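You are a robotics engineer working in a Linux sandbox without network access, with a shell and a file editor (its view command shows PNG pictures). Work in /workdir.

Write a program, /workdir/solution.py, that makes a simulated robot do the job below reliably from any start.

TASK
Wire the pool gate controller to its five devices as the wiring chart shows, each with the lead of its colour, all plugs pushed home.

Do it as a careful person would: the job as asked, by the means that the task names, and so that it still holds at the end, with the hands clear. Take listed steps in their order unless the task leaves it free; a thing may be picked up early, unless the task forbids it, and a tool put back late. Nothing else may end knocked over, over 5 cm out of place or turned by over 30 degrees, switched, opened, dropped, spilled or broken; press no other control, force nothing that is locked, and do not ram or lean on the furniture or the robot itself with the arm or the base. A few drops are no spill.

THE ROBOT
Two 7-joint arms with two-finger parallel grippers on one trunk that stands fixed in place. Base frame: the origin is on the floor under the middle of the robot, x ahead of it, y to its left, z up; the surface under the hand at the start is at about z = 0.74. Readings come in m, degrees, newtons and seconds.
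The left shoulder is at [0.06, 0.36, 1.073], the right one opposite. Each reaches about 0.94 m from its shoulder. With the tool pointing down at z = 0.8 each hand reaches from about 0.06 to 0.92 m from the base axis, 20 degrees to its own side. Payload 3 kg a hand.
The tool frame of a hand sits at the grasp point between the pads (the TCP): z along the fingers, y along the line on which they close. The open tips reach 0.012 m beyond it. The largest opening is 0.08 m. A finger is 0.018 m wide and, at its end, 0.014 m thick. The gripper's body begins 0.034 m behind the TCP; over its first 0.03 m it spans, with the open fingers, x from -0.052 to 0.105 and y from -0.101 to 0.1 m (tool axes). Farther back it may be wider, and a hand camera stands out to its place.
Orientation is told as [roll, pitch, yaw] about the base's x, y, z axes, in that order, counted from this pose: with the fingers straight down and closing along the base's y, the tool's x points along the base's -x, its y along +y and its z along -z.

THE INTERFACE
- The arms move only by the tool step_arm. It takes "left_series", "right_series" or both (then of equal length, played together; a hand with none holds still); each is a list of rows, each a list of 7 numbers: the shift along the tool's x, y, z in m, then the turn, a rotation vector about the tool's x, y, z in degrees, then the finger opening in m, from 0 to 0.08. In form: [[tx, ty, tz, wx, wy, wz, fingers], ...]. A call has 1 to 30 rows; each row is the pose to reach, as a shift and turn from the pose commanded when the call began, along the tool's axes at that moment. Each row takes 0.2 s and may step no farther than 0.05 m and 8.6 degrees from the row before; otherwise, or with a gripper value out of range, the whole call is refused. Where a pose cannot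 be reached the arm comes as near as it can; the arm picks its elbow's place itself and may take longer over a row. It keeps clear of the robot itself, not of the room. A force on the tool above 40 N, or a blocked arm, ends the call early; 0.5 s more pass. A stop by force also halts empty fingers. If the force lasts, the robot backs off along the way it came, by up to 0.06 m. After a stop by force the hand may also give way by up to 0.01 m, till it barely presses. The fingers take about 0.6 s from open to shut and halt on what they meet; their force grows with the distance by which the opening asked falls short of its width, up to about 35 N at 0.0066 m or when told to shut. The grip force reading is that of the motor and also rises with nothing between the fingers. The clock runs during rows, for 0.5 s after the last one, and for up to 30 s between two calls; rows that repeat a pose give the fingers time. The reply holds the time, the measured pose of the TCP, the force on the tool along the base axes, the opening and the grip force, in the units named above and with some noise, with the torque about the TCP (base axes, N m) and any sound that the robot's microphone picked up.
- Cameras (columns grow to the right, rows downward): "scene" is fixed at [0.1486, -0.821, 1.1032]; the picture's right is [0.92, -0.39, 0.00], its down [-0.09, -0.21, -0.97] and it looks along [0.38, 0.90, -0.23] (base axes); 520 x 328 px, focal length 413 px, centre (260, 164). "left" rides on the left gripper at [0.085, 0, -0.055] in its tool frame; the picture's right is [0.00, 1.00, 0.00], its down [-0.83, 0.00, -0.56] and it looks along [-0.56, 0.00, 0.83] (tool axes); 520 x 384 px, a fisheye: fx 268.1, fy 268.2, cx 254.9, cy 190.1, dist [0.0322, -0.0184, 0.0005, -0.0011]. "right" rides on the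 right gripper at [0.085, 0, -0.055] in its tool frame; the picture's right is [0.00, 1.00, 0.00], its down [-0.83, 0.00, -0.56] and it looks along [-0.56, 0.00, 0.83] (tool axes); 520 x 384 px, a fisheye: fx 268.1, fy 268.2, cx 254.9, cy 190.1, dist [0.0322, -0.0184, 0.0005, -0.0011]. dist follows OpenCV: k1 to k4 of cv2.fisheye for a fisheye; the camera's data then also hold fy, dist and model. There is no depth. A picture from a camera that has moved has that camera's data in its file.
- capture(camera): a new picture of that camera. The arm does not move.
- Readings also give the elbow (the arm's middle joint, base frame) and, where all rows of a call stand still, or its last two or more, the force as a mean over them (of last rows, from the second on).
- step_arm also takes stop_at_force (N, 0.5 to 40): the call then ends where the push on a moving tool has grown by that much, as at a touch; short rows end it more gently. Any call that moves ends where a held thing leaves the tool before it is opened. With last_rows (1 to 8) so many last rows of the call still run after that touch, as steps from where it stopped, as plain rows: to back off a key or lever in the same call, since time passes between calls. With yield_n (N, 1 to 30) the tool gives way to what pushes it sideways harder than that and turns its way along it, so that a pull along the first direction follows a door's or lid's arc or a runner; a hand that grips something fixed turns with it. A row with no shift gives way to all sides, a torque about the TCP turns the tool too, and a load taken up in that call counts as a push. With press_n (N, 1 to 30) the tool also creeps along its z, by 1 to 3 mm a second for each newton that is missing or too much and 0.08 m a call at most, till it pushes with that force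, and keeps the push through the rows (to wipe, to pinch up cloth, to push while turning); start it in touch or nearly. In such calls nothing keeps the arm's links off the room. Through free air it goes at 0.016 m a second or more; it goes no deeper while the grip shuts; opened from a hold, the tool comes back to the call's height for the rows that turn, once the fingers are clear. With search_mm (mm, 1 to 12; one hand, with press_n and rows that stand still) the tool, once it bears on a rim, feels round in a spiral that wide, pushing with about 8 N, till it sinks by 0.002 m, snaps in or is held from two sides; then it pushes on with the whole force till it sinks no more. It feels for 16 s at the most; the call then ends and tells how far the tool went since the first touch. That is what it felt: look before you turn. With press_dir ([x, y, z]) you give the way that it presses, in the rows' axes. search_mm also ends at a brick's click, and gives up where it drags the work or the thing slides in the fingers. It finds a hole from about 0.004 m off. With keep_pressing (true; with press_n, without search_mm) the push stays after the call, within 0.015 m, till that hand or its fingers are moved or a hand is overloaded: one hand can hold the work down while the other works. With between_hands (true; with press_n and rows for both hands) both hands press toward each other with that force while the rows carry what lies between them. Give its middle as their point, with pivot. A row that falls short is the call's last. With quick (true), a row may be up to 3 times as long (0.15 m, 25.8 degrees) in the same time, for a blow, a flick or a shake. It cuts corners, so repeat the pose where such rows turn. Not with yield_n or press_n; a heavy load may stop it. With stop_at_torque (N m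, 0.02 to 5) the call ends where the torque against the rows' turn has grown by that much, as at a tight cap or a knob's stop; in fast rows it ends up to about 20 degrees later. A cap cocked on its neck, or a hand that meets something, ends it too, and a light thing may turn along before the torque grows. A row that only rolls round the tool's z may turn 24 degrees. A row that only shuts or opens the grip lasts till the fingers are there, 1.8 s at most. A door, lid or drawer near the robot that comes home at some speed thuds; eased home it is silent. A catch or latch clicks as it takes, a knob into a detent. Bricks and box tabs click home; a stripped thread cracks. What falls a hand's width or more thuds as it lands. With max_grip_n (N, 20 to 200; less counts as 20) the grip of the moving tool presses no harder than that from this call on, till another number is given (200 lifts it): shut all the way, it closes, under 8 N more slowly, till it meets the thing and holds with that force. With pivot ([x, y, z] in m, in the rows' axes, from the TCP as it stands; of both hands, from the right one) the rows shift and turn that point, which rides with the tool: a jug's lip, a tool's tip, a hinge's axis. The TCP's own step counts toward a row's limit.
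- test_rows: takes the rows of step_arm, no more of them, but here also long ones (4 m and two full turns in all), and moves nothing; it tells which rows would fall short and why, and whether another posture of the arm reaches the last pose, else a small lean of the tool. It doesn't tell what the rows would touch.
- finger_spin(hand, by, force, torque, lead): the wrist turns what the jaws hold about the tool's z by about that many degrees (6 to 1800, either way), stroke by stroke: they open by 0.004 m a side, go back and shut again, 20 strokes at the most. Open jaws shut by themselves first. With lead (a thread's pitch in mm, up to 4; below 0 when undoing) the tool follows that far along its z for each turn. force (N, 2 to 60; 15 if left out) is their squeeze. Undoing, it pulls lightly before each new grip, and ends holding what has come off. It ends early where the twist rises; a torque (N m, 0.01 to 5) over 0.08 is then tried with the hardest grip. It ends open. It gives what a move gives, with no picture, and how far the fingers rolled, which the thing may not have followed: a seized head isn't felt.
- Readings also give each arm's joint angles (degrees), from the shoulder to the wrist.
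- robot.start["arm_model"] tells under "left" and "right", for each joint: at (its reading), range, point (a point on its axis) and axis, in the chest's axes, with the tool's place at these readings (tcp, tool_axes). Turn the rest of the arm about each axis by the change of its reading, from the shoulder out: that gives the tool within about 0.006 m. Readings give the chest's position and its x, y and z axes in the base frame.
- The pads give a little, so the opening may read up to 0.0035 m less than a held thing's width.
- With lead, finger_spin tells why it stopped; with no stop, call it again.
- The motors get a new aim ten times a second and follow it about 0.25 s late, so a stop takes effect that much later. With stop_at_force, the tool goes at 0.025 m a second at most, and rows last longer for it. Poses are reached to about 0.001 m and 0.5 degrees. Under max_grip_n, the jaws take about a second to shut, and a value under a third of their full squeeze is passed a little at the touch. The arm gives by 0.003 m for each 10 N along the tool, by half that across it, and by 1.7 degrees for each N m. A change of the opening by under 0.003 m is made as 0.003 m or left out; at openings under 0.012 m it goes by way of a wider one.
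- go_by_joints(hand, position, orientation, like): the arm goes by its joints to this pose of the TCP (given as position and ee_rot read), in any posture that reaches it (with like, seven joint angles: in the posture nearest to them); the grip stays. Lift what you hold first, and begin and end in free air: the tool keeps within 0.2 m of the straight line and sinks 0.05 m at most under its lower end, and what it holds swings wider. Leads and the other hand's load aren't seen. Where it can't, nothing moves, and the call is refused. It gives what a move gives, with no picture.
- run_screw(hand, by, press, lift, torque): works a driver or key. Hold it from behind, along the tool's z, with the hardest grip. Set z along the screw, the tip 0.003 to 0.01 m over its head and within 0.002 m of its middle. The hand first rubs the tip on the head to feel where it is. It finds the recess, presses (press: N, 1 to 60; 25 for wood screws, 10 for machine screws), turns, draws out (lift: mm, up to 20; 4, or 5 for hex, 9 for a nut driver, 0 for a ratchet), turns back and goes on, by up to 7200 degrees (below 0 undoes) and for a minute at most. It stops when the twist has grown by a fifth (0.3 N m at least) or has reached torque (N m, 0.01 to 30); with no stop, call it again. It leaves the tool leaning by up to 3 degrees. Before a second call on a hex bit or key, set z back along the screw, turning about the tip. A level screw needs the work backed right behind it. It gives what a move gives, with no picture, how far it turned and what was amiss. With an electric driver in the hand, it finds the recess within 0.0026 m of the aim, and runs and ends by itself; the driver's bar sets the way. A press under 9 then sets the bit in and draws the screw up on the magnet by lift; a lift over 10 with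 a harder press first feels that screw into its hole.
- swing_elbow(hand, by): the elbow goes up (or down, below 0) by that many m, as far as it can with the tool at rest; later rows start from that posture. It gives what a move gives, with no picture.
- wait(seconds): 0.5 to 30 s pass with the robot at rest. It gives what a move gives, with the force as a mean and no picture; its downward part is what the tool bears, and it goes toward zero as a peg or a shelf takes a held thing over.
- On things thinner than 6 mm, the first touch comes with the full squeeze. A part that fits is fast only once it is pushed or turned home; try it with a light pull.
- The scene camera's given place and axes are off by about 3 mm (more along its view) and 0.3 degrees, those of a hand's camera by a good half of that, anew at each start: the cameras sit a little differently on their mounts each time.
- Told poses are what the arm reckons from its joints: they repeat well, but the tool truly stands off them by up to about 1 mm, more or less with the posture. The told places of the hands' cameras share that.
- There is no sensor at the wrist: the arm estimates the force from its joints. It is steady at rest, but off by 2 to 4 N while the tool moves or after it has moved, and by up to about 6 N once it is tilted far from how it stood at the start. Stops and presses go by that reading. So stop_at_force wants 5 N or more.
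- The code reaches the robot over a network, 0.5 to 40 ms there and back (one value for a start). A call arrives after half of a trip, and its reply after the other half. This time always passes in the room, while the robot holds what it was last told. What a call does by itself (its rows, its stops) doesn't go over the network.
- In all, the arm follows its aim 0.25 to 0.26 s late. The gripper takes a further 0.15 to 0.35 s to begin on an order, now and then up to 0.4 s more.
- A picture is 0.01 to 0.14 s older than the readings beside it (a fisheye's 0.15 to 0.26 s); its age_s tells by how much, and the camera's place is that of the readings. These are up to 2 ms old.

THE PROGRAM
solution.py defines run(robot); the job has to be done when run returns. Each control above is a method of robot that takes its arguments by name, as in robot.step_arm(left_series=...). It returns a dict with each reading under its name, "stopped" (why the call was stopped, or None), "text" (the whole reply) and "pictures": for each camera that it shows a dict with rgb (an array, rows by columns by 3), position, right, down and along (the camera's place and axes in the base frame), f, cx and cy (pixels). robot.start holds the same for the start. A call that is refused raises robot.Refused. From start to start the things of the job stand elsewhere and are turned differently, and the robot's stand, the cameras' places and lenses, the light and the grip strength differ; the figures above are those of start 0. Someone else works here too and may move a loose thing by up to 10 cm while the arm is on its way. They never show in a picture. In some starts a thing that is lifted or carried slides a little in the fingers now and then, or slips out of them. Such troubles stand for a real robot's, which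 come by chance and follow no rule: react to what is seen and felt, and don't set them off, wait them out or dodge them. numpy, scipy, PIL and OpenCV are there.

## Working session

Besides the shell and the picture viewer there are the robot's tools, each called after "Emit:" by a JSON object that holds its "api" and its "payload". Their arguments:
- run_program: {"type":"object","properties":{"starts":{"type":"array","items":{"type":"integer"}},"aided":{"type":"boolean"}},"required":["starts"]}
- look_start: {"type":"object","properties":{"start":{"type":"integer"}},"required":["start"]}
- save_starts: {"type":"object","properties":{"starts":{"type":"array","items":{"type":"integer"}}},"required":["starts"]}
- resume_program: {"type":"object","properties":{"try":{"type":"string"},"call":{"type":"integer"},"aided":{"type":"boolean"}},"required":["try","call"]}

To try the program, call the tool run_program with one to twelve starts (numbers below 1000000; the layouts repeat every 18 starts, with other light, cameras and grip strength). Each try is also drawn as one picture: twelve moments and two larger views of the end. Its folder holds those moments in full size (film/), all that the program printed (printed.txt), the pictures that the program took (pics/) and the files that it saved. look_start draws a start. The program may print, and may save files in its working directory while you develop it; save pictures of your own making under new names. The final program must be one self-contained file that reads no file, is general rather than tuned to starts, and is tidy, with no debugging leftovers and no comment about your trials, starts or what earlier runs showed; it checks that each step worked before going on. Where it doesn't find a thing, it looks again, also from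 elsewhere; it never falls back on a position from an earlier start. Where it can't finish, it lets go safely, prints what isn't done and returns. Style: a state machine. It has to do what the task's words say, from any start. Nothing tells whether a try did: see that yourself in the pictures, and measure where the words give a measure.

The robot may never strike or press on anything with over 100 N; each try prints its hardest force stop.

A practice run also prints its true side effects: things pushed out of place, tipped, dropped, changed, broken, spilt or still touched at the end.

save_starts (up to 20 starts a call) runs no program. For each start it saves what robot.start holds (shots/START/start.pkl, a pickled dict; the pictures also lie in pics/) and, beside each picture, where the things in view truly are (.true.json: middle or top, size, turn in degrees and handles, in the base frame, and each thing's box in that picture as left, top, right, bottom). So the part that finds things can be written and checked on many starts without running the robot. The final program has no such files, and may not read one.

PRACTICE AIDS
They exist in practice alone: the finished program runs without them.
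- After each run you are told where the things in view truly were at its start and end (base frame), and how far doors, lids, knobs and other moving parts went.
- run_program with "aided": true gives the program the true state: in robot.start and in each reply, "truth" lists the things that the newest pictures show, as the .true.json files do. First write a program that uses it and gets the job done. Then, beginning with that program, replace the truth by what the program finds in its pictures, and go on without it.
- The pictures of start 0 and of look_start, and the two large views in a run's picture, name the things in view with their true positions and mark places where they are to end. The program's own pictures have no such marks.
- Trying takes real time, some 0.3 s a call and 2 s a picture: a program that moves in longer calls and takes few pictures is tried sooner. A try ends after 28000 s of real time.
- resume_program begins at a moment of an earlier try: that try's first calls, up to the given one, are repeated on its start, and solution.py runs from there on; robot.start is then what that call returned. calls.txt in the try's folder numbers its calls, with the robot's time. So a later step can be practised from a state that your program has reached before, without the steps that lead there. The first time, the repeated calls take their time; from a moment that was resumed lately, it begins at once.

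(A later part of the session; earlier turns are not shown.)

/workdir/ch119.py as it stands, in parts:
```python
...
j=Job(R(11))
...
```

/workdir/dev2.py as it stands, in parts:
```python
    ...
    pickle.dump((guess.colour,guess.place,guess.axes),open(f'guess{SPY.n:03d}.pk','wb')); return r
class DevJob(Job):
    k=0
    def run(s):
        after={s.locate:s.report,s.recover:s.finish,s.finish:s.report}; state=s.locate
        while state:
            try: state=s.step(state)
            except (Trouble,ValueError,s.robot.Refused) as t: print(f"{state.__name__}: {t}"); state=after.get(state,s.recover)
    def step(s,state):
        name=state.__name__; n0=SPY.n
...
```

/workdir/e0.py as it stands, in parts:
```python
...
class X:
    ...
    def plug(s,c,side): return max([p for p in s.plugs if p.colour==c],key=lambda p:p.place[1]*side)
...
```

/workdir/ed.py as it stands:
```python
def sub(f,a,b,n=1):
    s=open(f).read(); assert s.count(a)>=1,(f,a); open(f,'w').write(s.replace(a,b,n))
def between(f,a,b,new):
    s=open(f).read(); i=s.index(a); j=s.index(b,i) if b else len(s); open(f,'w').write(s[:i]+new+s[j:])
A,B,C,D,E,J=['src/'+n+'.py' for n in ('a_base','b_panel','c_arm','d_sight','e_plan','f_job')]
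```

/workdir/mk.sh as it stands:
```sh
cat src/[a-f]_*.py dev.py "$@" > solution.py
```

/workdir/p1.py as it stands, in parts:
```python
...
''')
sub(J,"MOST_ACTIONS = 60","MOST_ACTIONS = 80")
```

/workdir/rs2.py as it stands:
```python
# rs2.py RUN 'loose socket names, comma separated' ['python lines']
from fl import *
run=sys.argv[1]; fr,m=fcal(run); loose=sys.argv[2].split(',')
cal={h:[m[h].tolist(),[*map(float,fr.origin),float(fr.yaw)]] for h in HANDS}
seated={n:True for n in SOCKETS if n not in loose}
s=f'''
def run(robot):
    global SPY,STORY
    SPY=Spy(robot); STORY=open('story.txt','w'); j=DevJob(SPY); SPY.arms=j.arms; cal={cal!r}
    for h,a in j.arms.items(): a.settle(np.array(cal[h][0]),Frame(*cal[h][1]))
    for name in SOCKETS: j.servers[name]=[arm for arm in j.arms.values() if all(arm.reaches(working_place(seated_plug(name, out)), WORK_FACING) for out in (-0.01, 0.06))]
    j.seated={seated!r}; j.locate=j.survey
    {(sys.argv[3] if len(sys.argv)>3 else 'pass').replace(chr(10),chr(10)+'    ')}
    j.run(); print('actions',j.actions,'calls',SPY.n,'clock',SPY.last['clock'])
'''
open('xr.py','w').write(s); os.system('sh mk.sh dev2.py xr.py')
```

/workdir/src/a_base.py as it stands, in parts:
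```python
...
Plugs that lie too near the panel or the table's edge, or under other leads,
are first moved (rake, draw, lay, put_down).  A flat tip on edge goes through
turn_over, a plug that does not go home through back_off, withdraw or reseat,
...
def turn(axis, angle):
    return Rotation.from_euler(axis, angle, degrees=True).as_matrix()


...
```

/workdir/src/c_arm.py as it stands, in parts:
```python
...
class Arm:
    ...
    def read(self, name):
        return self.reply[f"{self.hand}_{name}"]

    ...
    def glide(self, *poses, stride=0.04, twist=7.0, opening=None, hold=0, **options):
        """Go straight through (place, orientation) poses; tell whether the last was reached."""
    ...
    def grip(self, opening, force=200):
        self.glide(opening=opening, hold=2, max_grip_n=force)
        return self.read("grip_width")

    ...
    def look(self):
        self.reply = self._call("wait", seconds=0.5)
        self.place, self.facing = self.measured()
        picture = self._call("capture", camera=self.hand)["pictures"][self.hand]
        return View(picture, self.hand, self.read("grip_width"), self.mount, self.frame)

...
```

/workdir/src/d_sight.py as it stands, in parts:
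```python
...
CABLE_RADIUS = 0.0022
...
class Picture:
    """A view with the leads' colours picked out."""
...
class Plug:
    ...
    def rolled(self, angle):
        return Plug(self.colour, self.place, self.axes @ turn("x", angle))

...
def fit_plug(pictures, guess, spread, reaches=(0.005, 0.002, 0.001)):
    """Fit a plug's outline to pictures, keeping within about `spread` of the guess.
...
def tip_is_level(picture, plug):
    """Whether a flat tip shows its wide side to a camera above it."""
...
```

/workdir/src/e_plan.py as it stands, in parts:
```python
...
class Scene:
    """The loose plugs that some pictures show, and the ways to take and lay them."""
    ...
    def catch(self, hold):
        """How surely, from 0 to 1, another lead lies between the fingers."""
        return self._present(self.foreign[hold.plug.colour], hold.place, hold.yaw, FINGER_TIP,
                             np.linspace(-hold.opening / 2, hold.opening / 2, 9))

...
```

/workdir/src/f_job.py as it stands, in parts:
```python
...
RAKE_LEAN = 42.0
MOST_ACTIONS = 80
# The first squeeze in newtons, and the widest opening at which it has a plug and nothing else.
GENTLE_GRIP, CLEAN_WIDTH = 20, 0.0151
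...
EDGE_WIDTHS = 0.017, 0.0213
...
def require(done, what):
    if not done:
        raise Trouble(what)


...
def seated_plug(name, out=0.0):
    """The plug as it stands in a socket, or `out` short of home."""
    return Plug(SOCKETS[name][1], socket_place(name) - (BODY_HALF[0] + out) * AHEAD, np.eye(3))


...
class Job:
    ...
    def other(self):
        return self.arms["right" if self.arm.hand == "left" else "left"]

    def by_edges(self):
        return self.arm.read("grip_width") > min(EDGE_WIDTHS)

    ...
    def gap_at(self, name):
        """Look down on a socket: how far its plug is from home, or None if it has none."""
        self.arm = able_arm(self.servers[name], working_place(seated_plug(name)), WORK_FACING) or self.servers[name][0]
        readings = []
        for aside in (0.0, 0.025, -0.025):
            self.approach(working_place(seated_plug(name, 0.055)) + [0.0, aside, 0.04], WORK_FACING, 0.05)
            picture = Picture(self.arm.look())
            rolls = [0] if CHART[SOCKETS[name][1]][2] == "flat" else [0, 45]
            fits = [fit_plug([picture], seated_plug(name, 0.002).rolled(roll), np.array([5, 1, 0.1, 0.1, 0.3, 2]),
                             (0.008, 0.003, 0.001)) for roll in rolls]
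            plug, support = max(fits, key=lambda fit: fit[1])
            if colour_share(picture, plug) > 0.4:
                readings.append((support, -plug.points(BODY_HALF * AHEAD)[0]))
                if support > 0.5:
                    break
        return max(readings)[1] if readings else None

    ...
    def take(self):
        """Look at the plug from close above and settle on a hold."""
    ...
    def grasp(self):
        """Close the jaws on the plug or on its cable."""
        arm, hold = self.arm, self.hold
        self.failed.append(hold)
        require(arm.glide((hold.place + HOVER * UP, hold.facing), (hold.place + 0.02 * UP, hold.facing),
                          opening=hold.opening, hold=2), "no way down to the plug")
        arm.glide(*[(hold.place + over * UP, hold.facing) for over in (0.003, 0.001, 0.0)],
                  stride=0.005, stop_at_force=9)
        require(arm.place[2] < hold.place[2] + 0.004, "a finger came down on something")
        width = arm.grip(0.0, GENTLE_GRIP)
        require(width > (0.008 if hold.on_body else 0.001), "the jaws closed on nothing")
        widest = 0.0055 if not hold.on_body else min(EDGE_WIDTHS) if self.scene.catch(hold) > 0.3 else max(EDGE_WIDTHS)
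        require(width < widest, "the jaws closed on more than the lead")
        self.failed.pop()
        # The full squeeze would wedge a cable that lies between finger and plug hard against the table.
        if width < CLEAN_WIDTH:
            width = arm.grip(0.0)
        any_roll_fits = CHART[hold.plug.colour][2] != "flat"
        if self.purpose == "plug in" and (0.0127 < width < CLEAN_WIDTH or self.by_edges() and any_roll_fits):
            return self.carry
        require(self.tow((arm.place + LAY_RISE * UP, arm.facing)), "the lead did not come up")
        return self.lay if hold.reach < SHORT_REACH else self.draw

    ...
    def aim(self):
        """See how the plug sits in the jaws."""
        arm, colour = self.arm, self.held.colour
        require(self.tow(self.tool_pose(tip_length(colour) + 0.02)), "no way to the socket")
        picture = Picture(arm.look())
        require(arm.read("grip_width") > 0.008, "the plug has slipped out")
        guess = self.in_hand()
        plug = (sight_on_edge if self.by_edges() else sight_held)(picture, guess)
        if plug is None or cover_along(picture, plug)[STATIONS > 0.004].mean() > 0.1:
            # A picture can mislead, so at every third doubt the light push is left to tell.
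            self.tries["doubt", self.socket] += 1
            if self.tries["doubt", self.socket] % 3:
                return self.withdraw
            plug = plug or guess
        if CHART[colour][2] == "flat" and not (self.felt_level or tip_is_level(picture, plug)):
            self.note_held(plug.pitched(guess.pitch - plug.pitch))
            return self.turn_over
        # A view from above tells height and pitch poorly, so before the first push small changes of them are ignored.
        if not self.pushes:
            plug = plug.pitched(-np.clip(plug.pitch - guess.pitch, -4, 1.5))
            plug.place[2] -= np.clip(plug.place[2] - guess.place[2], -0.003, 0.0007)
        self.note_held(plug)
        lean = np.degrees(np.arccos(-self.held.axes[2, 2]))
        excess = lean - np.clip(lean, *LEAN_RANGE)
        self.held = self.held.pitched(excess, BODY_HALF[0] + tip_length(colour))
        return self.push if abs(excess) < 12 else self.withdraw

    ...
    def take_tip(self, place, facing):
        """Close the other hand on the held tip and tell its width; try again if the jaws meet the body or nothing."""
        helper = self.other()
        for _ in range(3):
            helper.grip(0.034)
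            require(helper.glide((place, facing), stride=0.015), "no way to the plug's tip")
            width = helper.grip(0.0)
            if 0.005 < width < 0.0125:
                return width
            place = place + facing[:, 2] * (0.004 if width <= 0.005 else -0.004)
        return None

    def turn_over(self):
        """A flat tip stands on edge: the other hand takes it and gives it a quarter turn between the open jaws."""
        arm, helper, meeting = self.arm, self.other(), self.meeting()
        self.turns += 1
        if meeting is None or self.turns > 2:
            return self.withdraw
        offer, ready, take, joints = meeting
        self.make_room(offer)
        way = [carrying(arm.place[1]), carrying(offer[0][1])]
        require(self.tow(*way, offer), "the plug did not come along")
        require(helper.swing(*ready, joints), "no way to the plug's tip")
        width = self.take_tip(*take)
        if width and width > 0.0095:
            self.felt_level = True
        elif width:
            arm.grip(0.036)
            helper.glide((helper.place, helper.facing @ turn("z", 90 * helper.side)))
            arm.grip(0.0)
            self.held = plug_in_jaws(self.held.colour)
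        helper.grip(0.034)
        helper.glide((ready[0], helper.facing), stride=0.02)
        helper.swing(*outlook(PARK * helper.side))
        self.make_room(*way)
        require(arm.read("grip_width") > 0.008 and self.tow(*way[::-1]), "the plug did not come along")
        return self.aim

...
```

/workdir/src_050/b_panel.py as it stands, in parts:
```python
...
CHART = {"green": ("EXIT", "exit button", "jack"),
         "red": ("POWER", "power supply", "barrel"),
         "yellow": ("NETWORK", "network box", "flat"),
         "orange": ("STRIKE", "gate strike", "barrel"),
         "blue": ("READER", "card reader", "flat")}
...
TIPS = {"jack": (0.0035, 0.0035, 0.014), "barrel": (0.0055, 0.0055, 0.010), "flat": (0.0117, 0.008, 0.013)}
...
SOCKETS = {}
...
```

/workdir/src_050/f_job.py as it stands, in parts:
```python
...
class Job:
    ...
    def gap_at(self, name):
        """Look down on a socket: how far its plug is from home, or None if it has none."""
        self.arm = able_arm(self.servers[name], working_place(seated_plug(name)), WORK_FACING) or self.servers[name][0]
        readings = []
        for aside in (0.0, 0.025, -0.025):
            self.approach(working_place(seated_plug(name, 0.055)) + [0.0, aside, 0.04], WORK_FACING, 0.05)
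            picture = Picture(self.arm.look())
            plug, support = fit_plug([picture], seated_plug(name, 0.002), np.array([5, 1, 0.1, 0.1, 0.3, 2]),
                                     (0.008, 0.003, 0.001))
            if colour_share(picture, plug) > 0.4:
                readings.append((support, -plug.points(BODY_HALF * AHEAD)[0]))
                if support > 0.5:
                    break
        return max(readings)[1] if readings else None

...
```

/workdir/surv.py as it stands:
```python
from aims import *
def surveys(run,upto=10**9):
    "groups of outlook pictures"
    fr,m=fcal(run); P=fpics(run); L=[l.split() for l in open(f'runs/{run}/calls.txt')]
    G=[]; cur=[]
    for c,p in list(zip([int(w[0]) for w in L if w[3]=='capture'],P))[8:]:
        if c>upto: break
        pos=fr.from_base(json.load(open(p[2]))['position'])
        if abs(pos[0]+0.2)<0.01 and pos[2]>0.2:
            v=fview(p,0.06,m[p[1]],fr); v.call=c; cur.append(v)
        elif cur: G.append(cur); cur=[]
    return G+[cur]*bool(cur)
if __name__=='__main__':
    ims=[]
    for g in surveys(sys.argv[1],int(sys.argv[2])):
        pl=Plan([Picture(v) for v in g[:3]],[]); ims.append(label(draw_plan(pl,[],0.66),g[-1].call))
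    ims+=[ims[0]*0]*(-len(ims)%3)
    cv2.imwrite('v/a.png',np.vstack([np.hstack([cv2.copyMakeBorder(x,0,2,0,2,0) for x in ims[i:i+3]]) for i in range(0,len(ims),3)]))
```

```bash
cd /workdir && cat runs/058_start129/story.txt; cat o3.txt
```

```text
12 #0 move r orange->gate strike at[-127, -285] y102 reach8 hy-78 l35 g2 o28 c0.5 
20   took 288] y102 reach8 hy-78 l35 g2 o28 c0.5 w 0.0202
23   laid [-178. -280.] 180
37 #1 plug in r orange->gate strike at[-187, -265] y70 reach8 hy62 l35 g6 o32 c0.6 
45 ! grasp the jaws closed on more than the lead
59 #2 plug in r orange->gate strike at[-188, -264] y75 reach8 hy59 l35 g6 o35 c0.8 
129 399 exit button (0.7, 0.83, 1.0) (-1.1, 0.11, 0.81) 
129 952 EXIT (0.2, 1.0, 1.0) (-2.5, 0.21, 0.8) 
129 1008 power supply (-0.1, 1.0, 1.0) (-2.6, 0.12, 0.8) 
129 1068 STRIKE (0.2, 0.9, 1.0) (-2.1, 0.12, 0.85) 
129 1124 POWER (1.0, 0.99, 1.0) (-0.9, 0.23, 0.8) 
129 1346 power supply (-0.1, 1.0, 1.0) (-2.5, 0.14, 0.8) 
129 1352 EXIT (0.3, 1.0, 1.0) (-2.3, 0.19, 0.81) 
129 1355 POWER (1.0, 1.0, 1.0) (-1.4, 0.24, 0.8) 
129 1366 STRIKE (2.0, 0.0, 0.0) (2.0, 0.0, 0.0) 
129 1378 exit button (2.6, 0.9, 1.0) (0.5, 0.08, 0.8) 
129 1418 exit button (2.5, 0.9, 1.0) (0.3, 0.28, 0.81) 
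129 1431 exit button (1.1, 0.83, 1.0) (-0.7, 0.19, 0.8) 
129 1879 power supply (2.0, 0.0, 0.0) (2.0, 0.0, 0.0) 
0.7113545989263188 27
130 309 gate strike (0.2, 0.92, 1.0) (-1.8, 0.11, 0.82) 
130 345 exit button (-0.1, 0.84, 1.0) (-2.1, 0.15, 0.82) 
130 381 EXIT (0.3, 1.0, 1.0) (-1.8, 0.2, 0.79) 
130 625 POWER (0.1, 1.0, 1.0) (-2.0, 0.26, 0.8) 
130 703 EXIT (0.3, 1.0, 1.0) (-1.7, 0.21, 0.8) 
130 706 POWER (0.1, 1.0, 1.0) (-2.1, 0.12, 0.8) 
130 720 exit button (0.1, 0.83, 1.0) (-1.7, 0.18, 0.81) 
130 723 gate strike (0.2, 0.92, 1.0) (-1.8, 0.1, 0.82) 
130 828 power supply (0.2, 1.0, 1.0) (-1.9, 0.17, 0.8) 
130 863 power supply (2.0, 0.0, 0.0) (2.0, 0.0, 0.0) 
130 875 EXIT (0.5, 1.0, 1.0) (-1.6, 0.21, 0.8) 
130 878 POWER (0.1, 1.0, 1.0) (-1.9, 0.12, 0.79) 
0.7549321403099513 26
122 367 gate strike (0.9, 0.9, 1.0) (-1.4, 0.18, 0.84) 
122 431 exit button (1.4, 0.72, 1.0) (-0.9, 0.15, 0.85) 
122 473 EXIT (0.5, 0.9, 1.0) (-0.2, 0.28, 0.77) 
122 538 STRIKE (1.1, 0.95, 1.0) (-1.2, 0.23, 0.88) 
122 575 power supply (0.8, 0.97, 1.0) (-1.4, 0.25, 0.79) 
122 613 POWER (0.8, 0.85, 1.0) (-0.8, 0.27, 0.72) 
122 616 power supply (0.8, 1.0, 1.0) (-1.1, 0.21, 0.76) 
122 622 EXIT (0.3, 0.99, 1.0) (-1.3, 0.19, 0.72) 
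122 625 POWER (1.0, 0.88, 1.0) (0.1, 0.22, 0.83) 
122 636 STRIKE (0.9, 0.99, 1.0) (-1.3, 0.12, 0.85) 
122 642 exit button (0.6, 0.76, 1.0) (-1.5, 0.32, 0.83) 
122 645 gate strike (0.7, 0.85, 1.0) (-1.7, 0.12, 0.83) 
0.7047813355388906 28
126 259 exit button (-0.1, 0.87, 1.0) (-2.4, 0.09, 0.8) 
126 295 gate strike (-0.0, 0.93, 1.0) (-2.2, 0.11, 0.82) 
126 357 STRIKE (-0.4, 0.95, 1.0) (-2.6, 0.15, 0.83) 
126 470 EXIT (-0.4, 1.0, 1.0) (-2.5, 0.18, 0.8) 
126 564 power supply (-0.6, 1.0, 1.0) (-2.6, 0.19, 0.8) 
126 602 POWER (-0.6, 1.0, 1.0) (-2.7, 0.22, 0.8) 
126 646 power supply (-0.3, 1.0, 1.0) (-2.4, 0.15, 0.8) 
126 652 EXIT (-0.3, 1.0, 1.0) (-2.3, 0.19, 0.8) 
126 655 POWER (-0.7, 1.0, 1.0) (-2.9, 0.19, 0.8) 
126 666 STRIKE (-0.4, 0.96, 1.0) (-2.5, 0.11, 0.84) 
126 672 exit button (0.1, 0.86, 1.0) (-2.3, 0.26, 0.83) 
126 675 gate strike (-0.3, 0.93, 1.0) (-2.4, 0.1, 0.81) 
0.6757839393884246 28
127 231 exit button (0.9, 0.84, 1.0) (-0.8, 0.16, 0.8) 
127 385 EXIT (0.4, 1.0, 1.0) (-2.0, 0.19, 0.8) 
127 501 gate strike (0.3, 0.92, 1.0) (-1.7, 0.23, 0.81) 
127 542 STRIKE (-0.1, 0.94, 1.0) (-1.8, 0.12, 0.82) 
127 582 power supply (0.5, 1.0, 1.0) (-1.6, 0.25, 0.8) 
127 721 power supply (0.6, 1.0, 1.0) (-1.5, 0.19, 0.8) 
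127 727 EXIT (0.4, 1.0, 1.0) (-1.9, 0.17, 0.8) 
127 738 STRIKE (0.2, 0.99, 1.0) (-1.6, 0.17, 0.84) 
127 741 exit button (1.9, 0.88, 1.0) (0.2, 0.18, 0.81) 
127 744 gate strike (2.9, 1.0, 1.0) (1.6, 0.22, 0.79) 
127 791 exit button (1.8, 0.88, 1.0) (0.1, 0.19, 0.81) 
127 804 exit button (0.7, 0.85, 1.0) (-1.2, 0.16, 0.8) 
127 890 gate strike (3.1, 1.0, 1.0) (1.0, 0.31, 0.81) 
127 903 gate strike (0.4, 0.92, 1.0) (-1.7, 0.19, 0.81) 
127 1115 POWER (0.4, 1.0, 1.0) (-1.7, 0.22, 0.79) 
0.7717126543165438 27
135 165 exit button (0.1, 0.79, 1.0) (-1.6, 0.24, 0.87) 
135 208 gate strike (0.9, 0.92, 1.0) (-1.2, 0.31, 0.84) 
135 249 STRIKE (0.0, 0.99, 1.0) (-1.8, 0.14, 0.81) 
135 318 EXIT (6.2, 0.07, 0.33) (1.5, 0.07, 0.04) 
135 461 EXIT (0.1, 0.96, 1.0) (-1.1, 0.41, 0.64) 
135 639 power supply (0.5, 0.94, 1.0) (-1.5, 0.15, 0.79) 
135 675 POWER (0.6, 0.91, 1.0) (-0.6, 0.34, 0.66) 
135 678 power supply (0.4, 0.97, 1.0) (-1.9, 0.24, 0.8) 
135 684 EXIT (0.3, 0.9, 1.0) (-1.2, 0.21, 0.67) 
135 687 POWER (0.7, 0.96, 1.0) (-1.8, 0.2, 0.75) 
135 698 STRIKE (0.1, 1.0, 1.0) (-1.5, 0.17, 0.82) 
135 704 exit button (0.5, 0.75, 1.0) (-1.5, 0.09, 0.83) 
135 707 gate strike (3.0, 1.0, 1.0) (1.0, 0.18, 0.86) 
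135 758 gate strike (3.1, 1.0, 1.0) (1.2, 0.36, 0.85) 
```

```bash
cd /workdir && ls runs/058_start129 runs/058_start129/pics | tr '\n' ' '; python3 - <<'EOF'
import cv2,glob,numpy as np
f=sorted(glob.glob('/workdir/runs/058_start129/pics/*right.png'))
a=cv2.imread(f[-3]); b=cv2.imread('/workdir/runs/058_start129/plan01.png'); print(f,b.shape)
b=cv2.resize(b,(1040,int(b.shape[0]*1040/b.shape[1])))
cv2.imwrite('/workdir/v/a.png',np.vstack([cv2.resize(a,None,fx=2,fy=2)[:600],b]))
EOF
grep -n "grip_width\|^4[3-6]" runs/058_start129/log.txt 2>/dev/null | head; cat dev.py | head -40
```

```text
runs/058_start129: 004.pkl 008.pkl 012.pkl 016.pkl 029.pkl 033.pkl 037.pkl 042.pkl 050.pkl 055.pkl 059.pkl calls.txt film film.png log.txt pics plan00.png plan01.png plan02.png printed.txt solution.py story.txt  runs/058_start129/pics: 172_left.json 172_left.png 176_right.json 176_right.png 181_right.json 181_right.png 185_right.json 185_right.png 200_left.json 200_left.png 204_right.json 204_right.png 208_right.json 208_right.png 214_right.json 214_right.png 223_left.json 223_left.png 228_right.json 228_right.png 233_right.json 233_right.png ['/workdir/runs/058_start129/pics/176_right.png', '/workdir/runs/058_start129/pics/181_right.png', '/workdir/runs/058_start129/pics/185_right.png', '/workdir/runs/058_start129/pics/204_right.png', '/workdir/runs/058_start129/pics/208_right.png', '/workdir/runs/058_start129/pics/214_right.png', '/workdir/runs/058_start129/pics/228_right.png', '/workdir/runs/058_start129/pics/233_right.png'] (165, 660, 3)
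39:43 t=312 step right [0.5661, -0.2211, 0.7813] [-0.2, 35.0, -121.0] F [0.3, 1.0, -0.1] w 0.0348 [-56, 60, 50, 129, -93, 7, -173]   2.3s
40:44 t=314 step right [0.5655, -0.2212, 0.7609] [-0.2, 35.0, -121.0] F [-1.9, 3.1, -0.6] w 0.0348 [-55, 63, 48, 127, -98, 7, -170]   1.5s
41:45 t=316 step right [0.5655, -0.2212, 0.7611] [-0.2, 35.0, -121.0] F [-2.1, 2.9, -0.5] w 0.0194 [-55, 63, 48, 127, -98, 7, -170]   2.0s
43:46 t=317 step right [0.5655, -0.2212, 0.7611] [-0.2, 35.0, -121.0] F [-1.9, 3.0, -0.5] w 0.0314 [-55, 63, 48, 127, -98, 7, -170]   1.7s


# ---- development harness
import pickle, time as _time
class Spy:
    def __init__(s, robot):
        s.r = robot; s.start = robot.start; s.Refused = robot.Refused; s.n = 0; s.log = open('log.txt', 'w'); s.tag = ''; s.last = {k: v for k, v in s.start.items() if k != 'pictures'}
    def cal(s, h):
        a = s.__dict__.get('arms', {}).get(h)
        return dict(cal=(a.mount, (*a.frame.origin, a.frame.yaw))) if a else {}
    def __getattr__(s, name):
        f = getattr(s.r, name)
        def g(**kw):
            t = _time.time()
            try: r = f(**kw)
            except s.Refused as e:
                print(s.n, name, 'REFUSED', e, file=s.log, flush=True); raise
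            s.n += 1
            h = kw.get('hand') or kw.get('camera') or ('left' if 'left_series' in kw else 'right' if 'right_series' in kw else None)
            if name == 'capture':
                pickle.dump(dict(pic=dict(r['pictures'][h]), hand=h, tag=s.tag, **s.cal(h), read=s.last, truth=r.get('truth')), open(f'{s.n:03d}.pkl', 'wb'))
                print(s.n, name, h, f'{_time.time()-t:.1f}s', file=s.log, flush=True)
            elif h and name != 'test_rows':
                extra = [l for l in r['text'].split('\n') if not l.startswith(('left', 'right', 'clock', 'chest'))]
                print(s.n, f"t={r['clock']:.0f}", name[:4], h, r[h+'_position'], r[h+'_ee_rot'], 'F', r[h+'_force'], 'w', r[h+'_grip_width'], np.round(r[h+'_joint angles']).astype(int).tolist(), r['stopped'] or '', extra or '', f'{_time.time()-t:.1f}s', file=s.log, flush=True)
            if name not in ('capture', 'test_rows'): s.last = {k: v for k, v in r.items() if k != 'pictures'}
            return r
        return g
COL=dict(green=(0,160,0),red=(0,0,255),yellow=(0,220,230),orange=(0,130,255),blue=(255,60,0))
def draw_plan(pl,plugs,sc=1.5,extra=()):
    im=np.full(pl.cables['red'].shape+(3,),255.); im[pl.X>0]=200
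    for c in TINTS: a=pl.cables[c][...,None]; im=im*(1-a)+a*np.array(COL[c])
    im=cv2.resize(im[::-1,::-1].astype(np.uint8),None,fx=sc,fy=sc,interpolation=cv2.INTER_CUBIC)
    px=lambda p:(np.c_[(pl.Y[-1]-p[:,1])/pl.PITCH+.5,(pl.X[-1]-p[:,0])/pl.PITCH+.5]*sc-.5).round().astype(np.int32)
    for p in plugs:
        cv2.polylines(im,[px(p.points(np.array([[.013,.0075,0],[.026,0,0],[.013,-.0075,0],[-.013,-.0075,0],[-.013,.0075,0]])))],True,(0,0,0),1)
        if p.cable is not None: cv2.polylines(im,[px(p.cable)],False,(0,0,0),1)
    for e in extra: cv2.polylines(im,[px(np.array(e))],False,(255,0,255),1)
    return im
```

View /workdir/v/a.png

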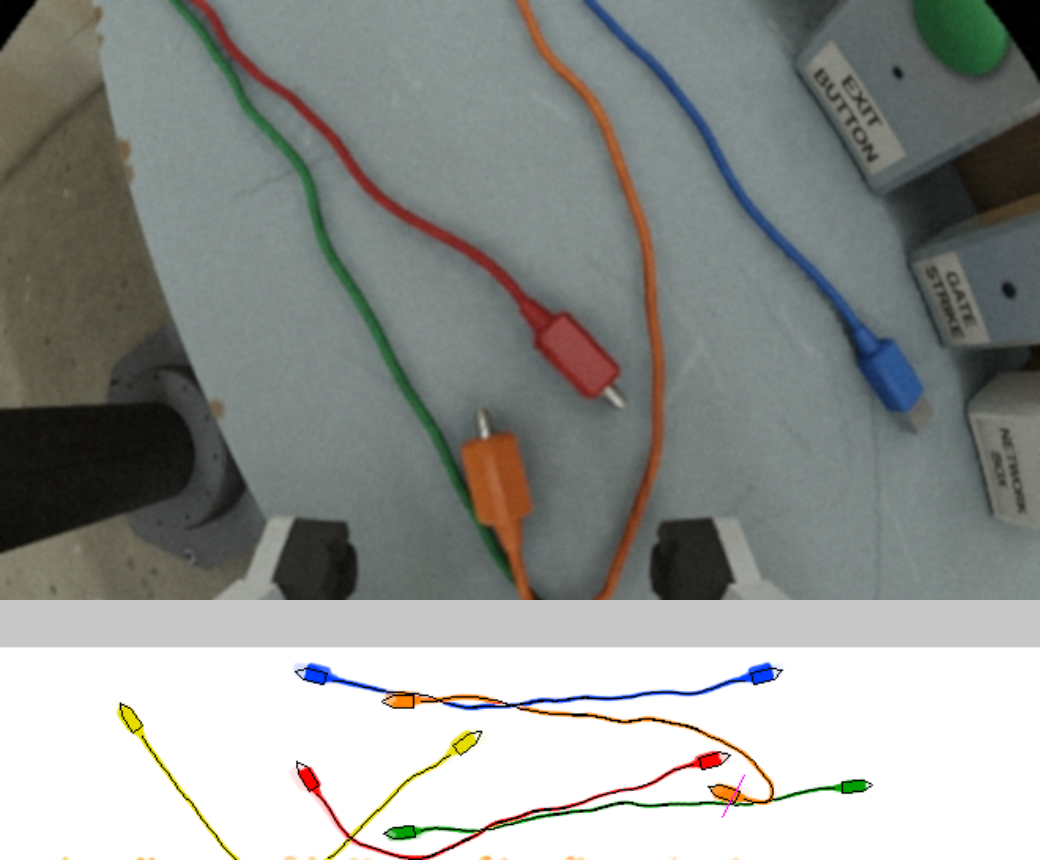

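```bash
cd /workdir && cat > x3.py <<'EOF'
from ed import *
sub(J,'''        widest = 0.0055 if not hold.on_body else min(EDGE_WIDTHS) if self.scene.catch(hold) > 0.3 else max(EDGE_WIDTHS)
        require(width < widest, "the jaws closed on more than the lead")
''','''        alone = hold.plug.covered.max() < 0.3 and (hold.gap > 2 * CABLE_RADIUS or self.scene.catch(hold) < 0.3)
        widest = 0.0055 if not hold.on_body else max(EDGE_WIDTHS) if alone else min(EDGE_WIDTHS)
        require(width < widest, "the jaws closed on more than the lead")
''')
sub(J,'''        any_roll_fits = CHART[hold.plug.colour][2] != "flat"
        if self.purpose == "plug in" and (0.0127 < width < CLEAN_WIDTH or self.by_edges() and any_roll_fits):
''','''        if self.purpose == "plug in" and (0.0127 < width < CLEAN_WIDTH or self.by_edges()):
''')
sub(J,'''        if CHART[colour][2] == "flat" and not (self.felt_level or tip_is_level(picture, plug)):
''','''        if CHART[colour][2] == "flat" and (self.by_edges() or not (self.felt_level or tip_is_level(picture, plug))):
''')
sub(J,'''        """A flat tip stands on edge: the other hand takes it and gives it a quarter turn between the open jaws."""
''','''        """A flat tip is not level: the other hand takes it and rolls it between the open jaws."""
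''')
sub(J,'''        width = self.take_tip(*take)
        if width and width > 0.0095:
            self.felt_level = True
        elif width:
            arm.grip(0.036)
            helper.glide((helper.place, helper.facing @ turn("z", 90 * helper.side)))
''','''        roll = 45 * self.by_edges()
        width = self.take_tip(take[0], take[1] @ turn("z", roll * helper.side))
        level = 0 if width and width > 0.0095 else 90
        if roll == level:
            self.felt_level = True
        elif width:
            arm.grip(0.036)
            helper.glide((helper.place, helper.facing @ turn("z", (level - roll) * helper.side)))
''')
EOF
python3 x3.py; sh mk.sh dev2.py xr.py
```

```text
(no output)
```

Emit:
{"api": "resume_program", "payload": {"try": "050_start129", "call": 136}}

```text
start 129: the program ran to its end; ended at 366 s after 77 calls; force stops 0; side effects: none; picture: runs/059_start129/film.png
truly, at the start (base frame, m): blue gate lead middle [0.725, 0.032, 0.744]; blue plug middle [0.716, 0.318, 0.747], turned 3.0 degrees; blue plug middle [0.717, -0.252, 0.747], turned -173.0 degrees; red gate lead middle [0.665, -0.056, 0.744]; red plug middle [0.695, 0.228, 0.748], turned -5.0 degrees; red plug middle [0.636, -0.34, 0.747], turned 174.0 degrees; green gate lead middle [0.546, -0.088, 0.743]; green plug middle [0.518, 0.199, 0.747], turned 6.0 degrees; green plug middle [0.577, -0.374, 0.747], turned -174.0 degrees; orange gate lead middle [0.719, 0.104, 0.745]; orange plug middle [0.696, 0.387, 0.747], turned 3.0 degrees; orange plug middle [0.734, -0.18, 0.747], turned -179.0 degrees; yellow gate lead middle [0.679, 0.217, 0.743]; yellow plug middle [0.629, 0.5, 0.747], turned 10.0 degrees; yellow plug middle [0.743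, -0.061, 0.75], turned -166.0 degrees
truly, at the end (base frame, m): blue gate lead middle [0.692, 0.026, 0.744]; blue plug middle [0.716, 0.311, 0.747], turned -13.0 degrees; blue plug middle [0.717, -0.259, 0.747], turned -166.0 degrees; red gate lead middle [0.537, 0.079, 0.745]; red plug middle [0.585, 0.318, 0.747], turned -58.0 degrees; red plug middle [0.609, -0.192, 0.747], turned -163.0 degrees; green gate lead middle [0.546, -0.088, 0.743]; green plug middle [0.518, 0.199, 0.747], turned 6.0 degrees; green plug middle [0.577, -0.374, 0.747], turned -174.0 degrees; orange gate lead middle [0.698, -0.069, 0.756]; orange plug middle [0.685, 0.205, 0.747], turned 178.0 degrees; orange plug middle [0.74, -0.244, 0.791], turned 89.0 degrees; yellow gate lead middle [0.537, 0.343, 0.743]; yellow plug middle [0.66, 0.541, 0.747], turned -56.0 degrees; yellow plug middle [0.631, 0.118, 0.747], turned -143.0 degrees
Not plugged in: green lead at exit button, green lead at EXIT, red lead at power supply, red lead at POWER, yellow lead at network box, yellow lead at NETWORK, orange lead at STRIKE, blue lead at card reader, blue lead at READER
actions 2 calls 77 clock 366.1
```

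```bash
cd /workdir && cat runs/059_start129/story.txt; ls runs/059_start129/pics | tr '\n' ' '
```

```text
12 #0 move r orange->gate strike at[-127, -286] y102 reach8 hy-78 l35 g2 o28 c0.5 
20   took 288] y102 reach8 hy-78 l35 g2 o28 c0.5 w 0.0199
23   laid [-178. -280.] 180
37 #1 plug in r orange->gate strike at[-188, -265] y74 reach8 hy66 l35 g6 o32 c0.6 
46   took  -264] y74 reach8 hy66 l35 g6 o32 c0.6 w 0.0142
53   aim [ 0.9 -0.  -3.3 -7.3] push
56   push [-5.4  2.4  1.8] search 
58   ease 2 S release
63     gap gate strike 1.0
63   release survey 1
75 #2 plug in r orange->gate strike at[-189, -264] y74 reach8 hy66 l35 g6 o32 c0.6 
172_left.json 172_left.png 176_right.json 176_right.png 181_right.json 181_right.png 185_right.json 185_right.png 200_left.json 200_left.png 204_right.json 204_right.png 208_right.json 208_right.png 214_right.json 214_right.png 226_right.json 226_right.png 237_right.json 237_right.png 241_left.json 241_left.png 246_right.json 246_right.png 250_right.json 250_right.png 
```

```bash
cd /workdir && python3 rs2.py 050_start129 "exit button,gate strike,STRIKE,network box,NETWORK,EXIT,card reader,READER,power supply,POWER" "j.arm=a=j.arms['right']; a.grip(0.0,20); j.purpose='plug in'; j.socket='gate strike'
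j.note_held(Plug('orange',np.r_[(a.place+GRIP_BACK*heading(102))[:2],0.0106],turn('z',102)))
j.tow((a.place+0.008*UP,a.facing)); say(a.grip(0.0))
a.glide((np.array([-0.17,-0.29,0.16]),a.facing)); a.swing(np.array([-0.17,-0.29,0.16]),WORK_FACING); j.tow(carrying(-0.29)); say(a.read('grip_width'))
j.locate=j.aim
def choose():
    if j.actions: return j.finish
    j.actions+=1; p=[p for p in j.scene.plugs if p.colour=='yellow' and p.place[1]<0.2][0]; p.socket='NETWORK'
    j.purpose='plug in'; j.socket=p.socket; j.hold=j.best_hold(j.scene,p,'plug in',j.servers[p.socket]); j.pushes=0
    j.arm=j.hold.arm; j.stretch=skew; return j.take
def skew():
    arm,helper=j.arm,j.other(); offer,ready,take,joints=j.meeting(); j.make_room(offer)
    way=[carrying(arm.place[1]),carrying(offer[0][1])]; j.tow(*way,offer); helper.swing(*ready,joints); say(j.take_tip(*take))
    arm.grip(0.036); helper.glide((helper.place,helper.facing@turn('z',45*helper.side))); say(arm.grip(0.0,20),arm.grip(0.0))
    helper.grip(0.034); helper.glide((ready[0],helper.facing),stride=0.02); helper.swing(*outlook(PARK*helper.side)); j.make_room(*way); j.tow(*way[::-1]); say(arm.read('grip_width'))
    return j.aim
j.choose=choose"
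```

```text
(no output)
```

Emit:
{"api": "resume_program", "payload": {"try": "050_start129", "call": 136}}

```text
start 129: the program crashed; ended at 260 s after 9 calls; force stops 0; side effects: pg orange lead b is still touched; picture: runs/060_start129/film.png
truly, at the start (base frame, m): blue gate lead middle [0.725, 0.032, 0.744]; blue plug middle [0.716, 0.318, 0.747], turned 3.0 degrees; blue plug middle [0.717, -0.252, 0.747], turned -173.0 degrees; red gate lead middle [0.665, -0.056, 0.744]; red plug middle [0.695, 0.228, 0.748], turned -5.0 degrees; red plug middle [0.636, -0.34, 0.747], turned 174.0 degrees; green gate lead middle [0.546, -0.088, 0.743]; green plug middle [0.518, 0.199, 0.747], turned 6.0 degrees; green plug middle [0.577, -0.374, 0.747], turned -174.0 degrees; orange gate lead middle [0.719, 0.104, 0.745]; orange plug middle [0.696, 0.387, 0.747], turned 3.0 degrees; orange plug middle [0.734, -0.18, 0.747], turned -179.0 degrees; yellow gate lead middle [0.679, 0.217, 0.743]; yellow plug middle [0.629, 0.5, 0.747], turned 10.0 degrees; yellow plug middle [0.743, -0.061, 0.75], turned -166.0 degrees
truly, at the end (base frame, m): blue gate lead middle [0.691, 0.026, 0.744]; blue plug middle [0.716, 0.31, 0.747], turned -12.0 degrees; blue plug middle [0.717, -0.259, 0.747], turned -166.0 degrees; red gate lead middle [0.537, 0.079, 0.745]; red plug middle [0.585, 0.318, 0.747], turned -58.0 degrees; red plug middle [0.609, -0.191, 0.747], turned -163.0 degrees; green gate lead middle [0.546, -0.088, 0.743]; green plug middle [0.518, 0.199, 0.747], turned 6.0 degrees; green plug middle [0.577, -0.374, 0.747], turned -174.0 degrees; orange gate lead middle [0.637, -0.081, 0.751]; orange plug middle [0.681, 0.185,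 0.748], turned 178.0 degrees; orange plug middle [0.712, -0.246, 0.788], turned 99.0 degrees; yellow gate lead middle [0.537, 0.343, 0.743]; yellow plug middle [0.66, 0.541, 0.747], turned -56.0 degrees; yellow plug middle [0.631, 0.118, 0.747], turned -143.0 degrees
Traceback (most recent call last):
  File "solution.py", line 1953, in run
    j.run(); print('actions',j.actions,'calls',SPY.n,'clock',SPY.last['clock'])
    ~~~~~^^
  File "solution.py", line 1891, in run
    try: state=s.step(state)
               ~~~~~~^^^^^^^
  File "solution.py", line 1908, in step
    if name=='aim': say('  aim',LAST['fit'],nxt.__name__)
                                ~~~~^^^^^^^
KeyError: 'fit'
```

```bash
cd /workdir && cat runs/060_start129/story.txt; ls runs/060_start129/pics | tr '\n' ' '
```

```text
3 0.0199
6 0.019
178_right.json 178_right.png 
```

```bash
cd /workdir && python3 - <<'EOF'
from ed import *
sub('dev2.py','class DevJob','''_fit2=sight_on_edge
def sight_on_edge(picture,guess):
    r=_fit2(picture,guess); LAST['fit']=None if r is None else ('edge',np.r_[(r.place-guess.place)*1000,r.pitch-guess.pitch,r.yaw-guess.yaw].round(1))
    pickle.dump((guess.colour,guess.place,guess.axes),open(f'guess{SPY.n:03d}.pk','wb')); return r
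class DevJob''')
EOF
sh mk.sh dev2.py xr.py; python3 -c "
import cv2; a=cv2.imread('runs/060_start129/pics/178_right.png'); cv2.imwrite('v/a.png',cv2.resize(a[60:330,130:390],None,fx=3,fy=3,interpolation=cv2.INTER_CUBIC))"
```

```text
(no output)
```

Emit:
{"api": "resume_program", "payload": {"try": "050_start129", "call": 136}}

```text
start 129: the program ran to its end; ended at 429 s after 104 calls; force stops 0; side effects: none; picture: runs/061_start129/film.png
truly, at the start (base frame, m): blue gate lead middle [0.725, 0.032, 0.744]; blue plug middle [0.716, 0.318, 0.747], turned 3.0 degrees; blue plug middle [0.717, -0.252, 0.747], turned -173.0 degrees; red gate lead middle [0.665, -0.056, 0.744]; red plug middle [0.695, 0.228, 0.748], turned -5.0 degrees; red plug middle [0.636, -0.34, 0.747], turned 174.0 degrees; green gate lead middle [0.546, -0.088, 0.743]; green plug middle [0.518, 0.199, 0.747], turned 6.0 degrees; green plug middle [0.577, -0.374, 0.747], turned -174.0 degrees; orange gate lead middle [0.719, 0.104, 0.745]; orange plug middle [0.696, 0.387, 0.747], turned 3.0 degrees; orange plug middle [0.734, -0.18, 0.747], turned -179.0 degrees; yellow gate lead middle [0.679, 0.217, 0.743]; yellow plug middle [0.629, 0.5, 0.747], turned 10.0 degrees; yellow plug middle [0.743, -0.061, 0.75], turned -166.0 degrees
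truly, at the end (base frame, m): blue gate lead middle [0.688, 0.026, 0.744]; blue plug middle [0.716, 0.31, 0.747], turned -11.0 degrees; blue plug middle [0.717, -0.258, 0.747], turned -167.0 degrees; red gate lead middle [0.539, 0.079, 0.744]; red plug middle [0.589, 0.326, 0.747], turned -48.0 degrees; red plug middle [0.612, -0.191, 0.747], turned -161.0 degrees; green gate lead middle [0.546, -0.088, 0.743]; green plug middle [0.518, 0.199, 0.747], turned 6.0 degrees; green plug middle [0.577, -0.374, 0.747], turned -174.0 degrees; orange gate lead middle [0.64, -0.081, 0.751]; orange plug middle [0.68, 0.182, 0.747], turned 10.0 degrees; orange plug middle [0.736, -0.244, 0.789], turned 176.0 degrees; yellow gate lead middle [0.615, 0.26, 0.753]; yellow plug middle [0.648, 0.527, 0.747], turned -28.0 degrees; yellow plug middle [0.742, 0.05, 0.79], turned -90.0 degrees
Not plugged in: green lead at exit button, green lead at EXIT, red lead at power supply, red lead at POWER, yellow lead at network box, orange lead at gate strike, orange lead at STRIKE, blue lead at card reader, blue lead at READER
actions 1 calls 104 clock 429.1
```

```bash
cd /workdir && cat runs/061_start129/story.txt; ls runs/061_start129/pics | tr '\n' ' '
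```

```text
3 0.0199
6 0.0202
9   aim ('edge', array([ 0.7, -0.8, -1.9, -2.5,  2.3])) push
12   push [-6.4  1.7  2. ] search 
17   ease 5  release
22     gap gate strike 5.7
22   release survey 0
34 #0 plug in l yellow->NETWORK at[-124, 69] y-54 reach8 hy-54 l35 g2 o28 c0.0 
43   took  68] y-53 reach8 hy-53 l35 g2 o28 c0.0 w 0.0142
53 0.0108
57 0.0202 0.0197
62 0.0197
65   aim ('edge', array([-0.5, -0.9,  0.4, -1. ,  1. ])) turn_over
83   aim [ 0.7 -1.  -2.9 11. ] push
85   push [-3.9 -1.3  2.3]  
87   ease 2 S release
92     gap NETWORK 0.5
92   release survey 1
102 #1 plug in l yellow->NETWORK at[-125, 68] y-53 reach8 hy-53 l35 g2 o28 c0.0 
178_right.json 178_right.png 193_right.json 193_right.png 196_left.json 196_left.png 201_right.json 201_right.png 205_right.json 205_right.png 211_left.json 211_left.png 240_left.json 240_left.png 260_left.json 260_left.png 269_left.json 269_left.png 272_right.json 272_right.png 277_left.json 277_left.png 280_left.json 280_left.png 
```

View /workdir/v/a.png

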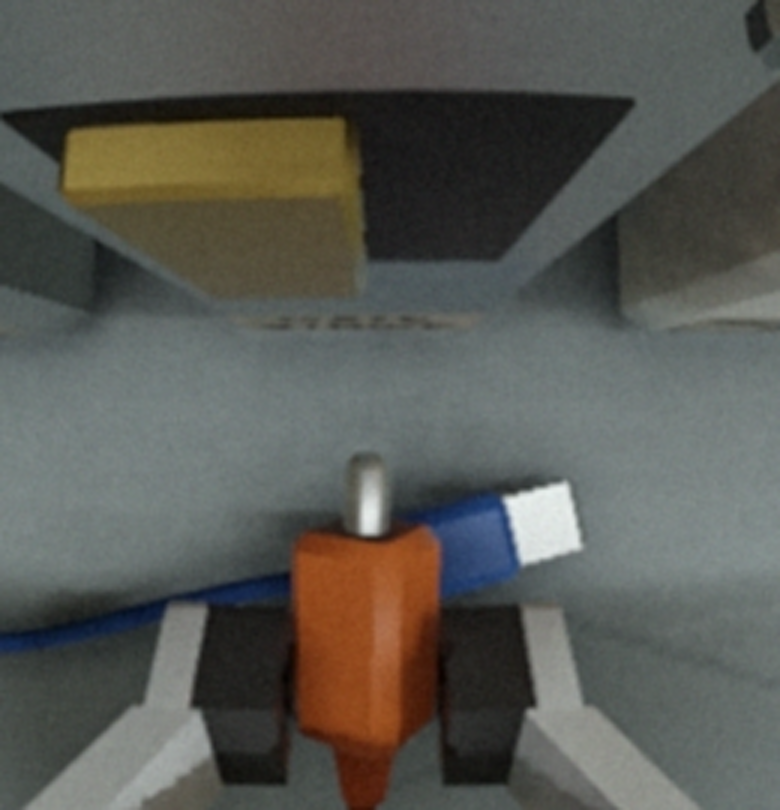

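```bash
cd /workdir && cat > x3.py <<'EOF'
from ed import *
sub(J,'''        if CHART[colour][2] == "flat" and (self.by_edges() or not (self.felt_level or tip_is_level(picture, plug))):
''','''        if self.by_edges() or CHART[colour][2] == "flat" and not (self.felt_level or tip_is_level(picture, plug)):
''')
sub(J,'''            rolls = [0] if CHART[SOCKETS[name][1]][2] == "flat" else [0, 45]
            fits = [fit_plug([picture], seated_plug(name, 0.002).rolled(roll), np.array([5, 1, 0.1, 0.1, 0.3, 2]),
                             (0.008, 0.003, 0.001)) for roll in rolls]
            plug, support = max(fits, key=lambda fit: fit[1])
''','''            plug, support = fit_plug([picture], seated_plug(name, 0.002), np.array([5, 1, 0.1, 0.1, 0.3, 2]),
                                     (0.008, 0.003, 0.001))
''')
sub(J,'''        helper = self.other()
        for _ in range(3):
''','''        helper, least = self.other(), 0.6 * TIPS[CHART[self.held.colour][2]][1]
        for _ in range(3):
''')
sub(J,"if 0.005 < width < 0.0125:","if least < width < 0.0125:")
sub(J,"(0.004 if width <= 0.005 else -0.004)","(0.004 if width <= least else -0.004)")
sub(J,'"""A flat tip is not level: the other hand takes it and rolls it between the open jaws."""','"""A plug is not level: the other hand takes its tip and rolls it between the open jaws."""')
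sub(J,"MOST_ACTIONS = 80","MOST_ACTIONS = 60")
sub(A,"A flat tip on edge goes through","A plug that is rolled goes through")
s=open('xr.py').read().replace("if j.actions: return j.finish","return j.finish").replace("j.locate=j.aim","j.locate=j.aim; j.survey=j.report; j.scene=Scene([Picture(a.look())],{},[])")
open('xr.py','w').write(s)
EOF
python3 x3.py; sh mk.sh dev2.py xr.py; sed -n 8,12p src/a_base.py
```

```text
Plugs that lie too near the panel or the table's edge, or under other leads,
are first moved (rake, draw, lay, put_down).  A plug that is rolled goes through
turn_over, a plug that does not go home through back_off, withdraw or reseat,
and a step that fails its check through recover.
```

Emit:
{"api": "resume_program", "payload": {"try": "050_start129", "call": 136}}

```text
start 129: the program ran to its end; ended at 328 s after 38 calls; force stops 0; side effects: none; picture: runs/062_start129/film.png
truly, at the start (base frame, m): blue gate lead middle [0.725, 0.032, 0.744]; blue plug middle [0.716, 0.318, 0.747], turned 3.0 degrees; blue plug middle [0.717, -0.252, 0.747], turned -173.0 degrees; red gate lead middle [0.665, -0.056, 0.744]; red plug middle [0.695, 0.228, 0.748], turned -5.0 degrees; red plug middle [0.636, -0.34, 0.747], turned 174.0 degrees; green gate lead middle [0.546, -0.088, 0.743]; green plug middle [0.518, 0.199, 0.747], turned 6.0 degrees; green plug middle [0.577, -0.374, 0.747], turned -174.0 degrees; orange gate lead middle [0.719, 0.104, 0.745]; orange plug middle [0.696, 0.387, 0.747], turned 3.0 degrees; orange plug middle [0.734, -0.18, 0.747], turned -179.0 degrees; yellow gate lead middle [0.679, 0.217, 0.743]; yellow plug middle [0.629, 0.5, 0.747], turned 10.0 degrees; yellow plug middle [0.743, -0.061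, 0.75], turned -166.0 degrees
truly, at the end (base frame, m): blue gate lead middle [0.685, 0.025, 0.744]; blue plug middle [0.715, 0.306, 0.747], turned -13.0 degrees; blue plug middle [0.717, -0.258, 0.747], turned -167.0 degrees; red gate lead middle [0.537, 0.079, 0.745]; red plug middle [0.585, 0.318, 0.747], turned -58.0 degrees; red plug middle [0.609, -0.191, 0.747], turned -163.0 degrees; green gate lead middle [0.546, -0.088, 0.743]; green plug middle [0.518, 0.199, 0.747], turned 6.0 degrees; green plug middle [0.577, -0.374, 0.747], turned -174.0 degrees; orange gate lead middle [0.65, -0.092, 0.757]; orange plug middle [0.671, 0.177, 0.748], turned 0.0 degrees; orange plug middle [0.741, -0.245, 0.79], turned 90.0 degrees; yellow gate lead middle [0.537, 0.343, 0.743]; yellow plug middle [0.66, 0.541, 0.747], turned -56.0 degrees; yellow plug middle [0.631, 0.118, 0.747], turned -143.0 degrees
Not plugged in: green lead at exit button, green lead at EXIT, red lead at power supply, red lead at POWER, yellow lead at network box, yellow lead at NETWORK, orange lead at STRIKE, blue lead at card reader, blue lead at READER
actions 0 calls 38 clock 328.1
```

```bash
cd /workdir && cat runs/062_start129/story.txt; python3 surv.py 050_start120 520
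```

```text
3 0.0199
6 0.0202
11   aim ('edge', array([-0.7, -0.4, -0.8,  0.5, -0.7])) turn_over
29   aim [ 0.6  0.   0.1 -0.1] push
31   push [-5.3  0.6 -0.7]  
33   ease 2 S release
38     gap gate strike 0.8
38   release report 1
```

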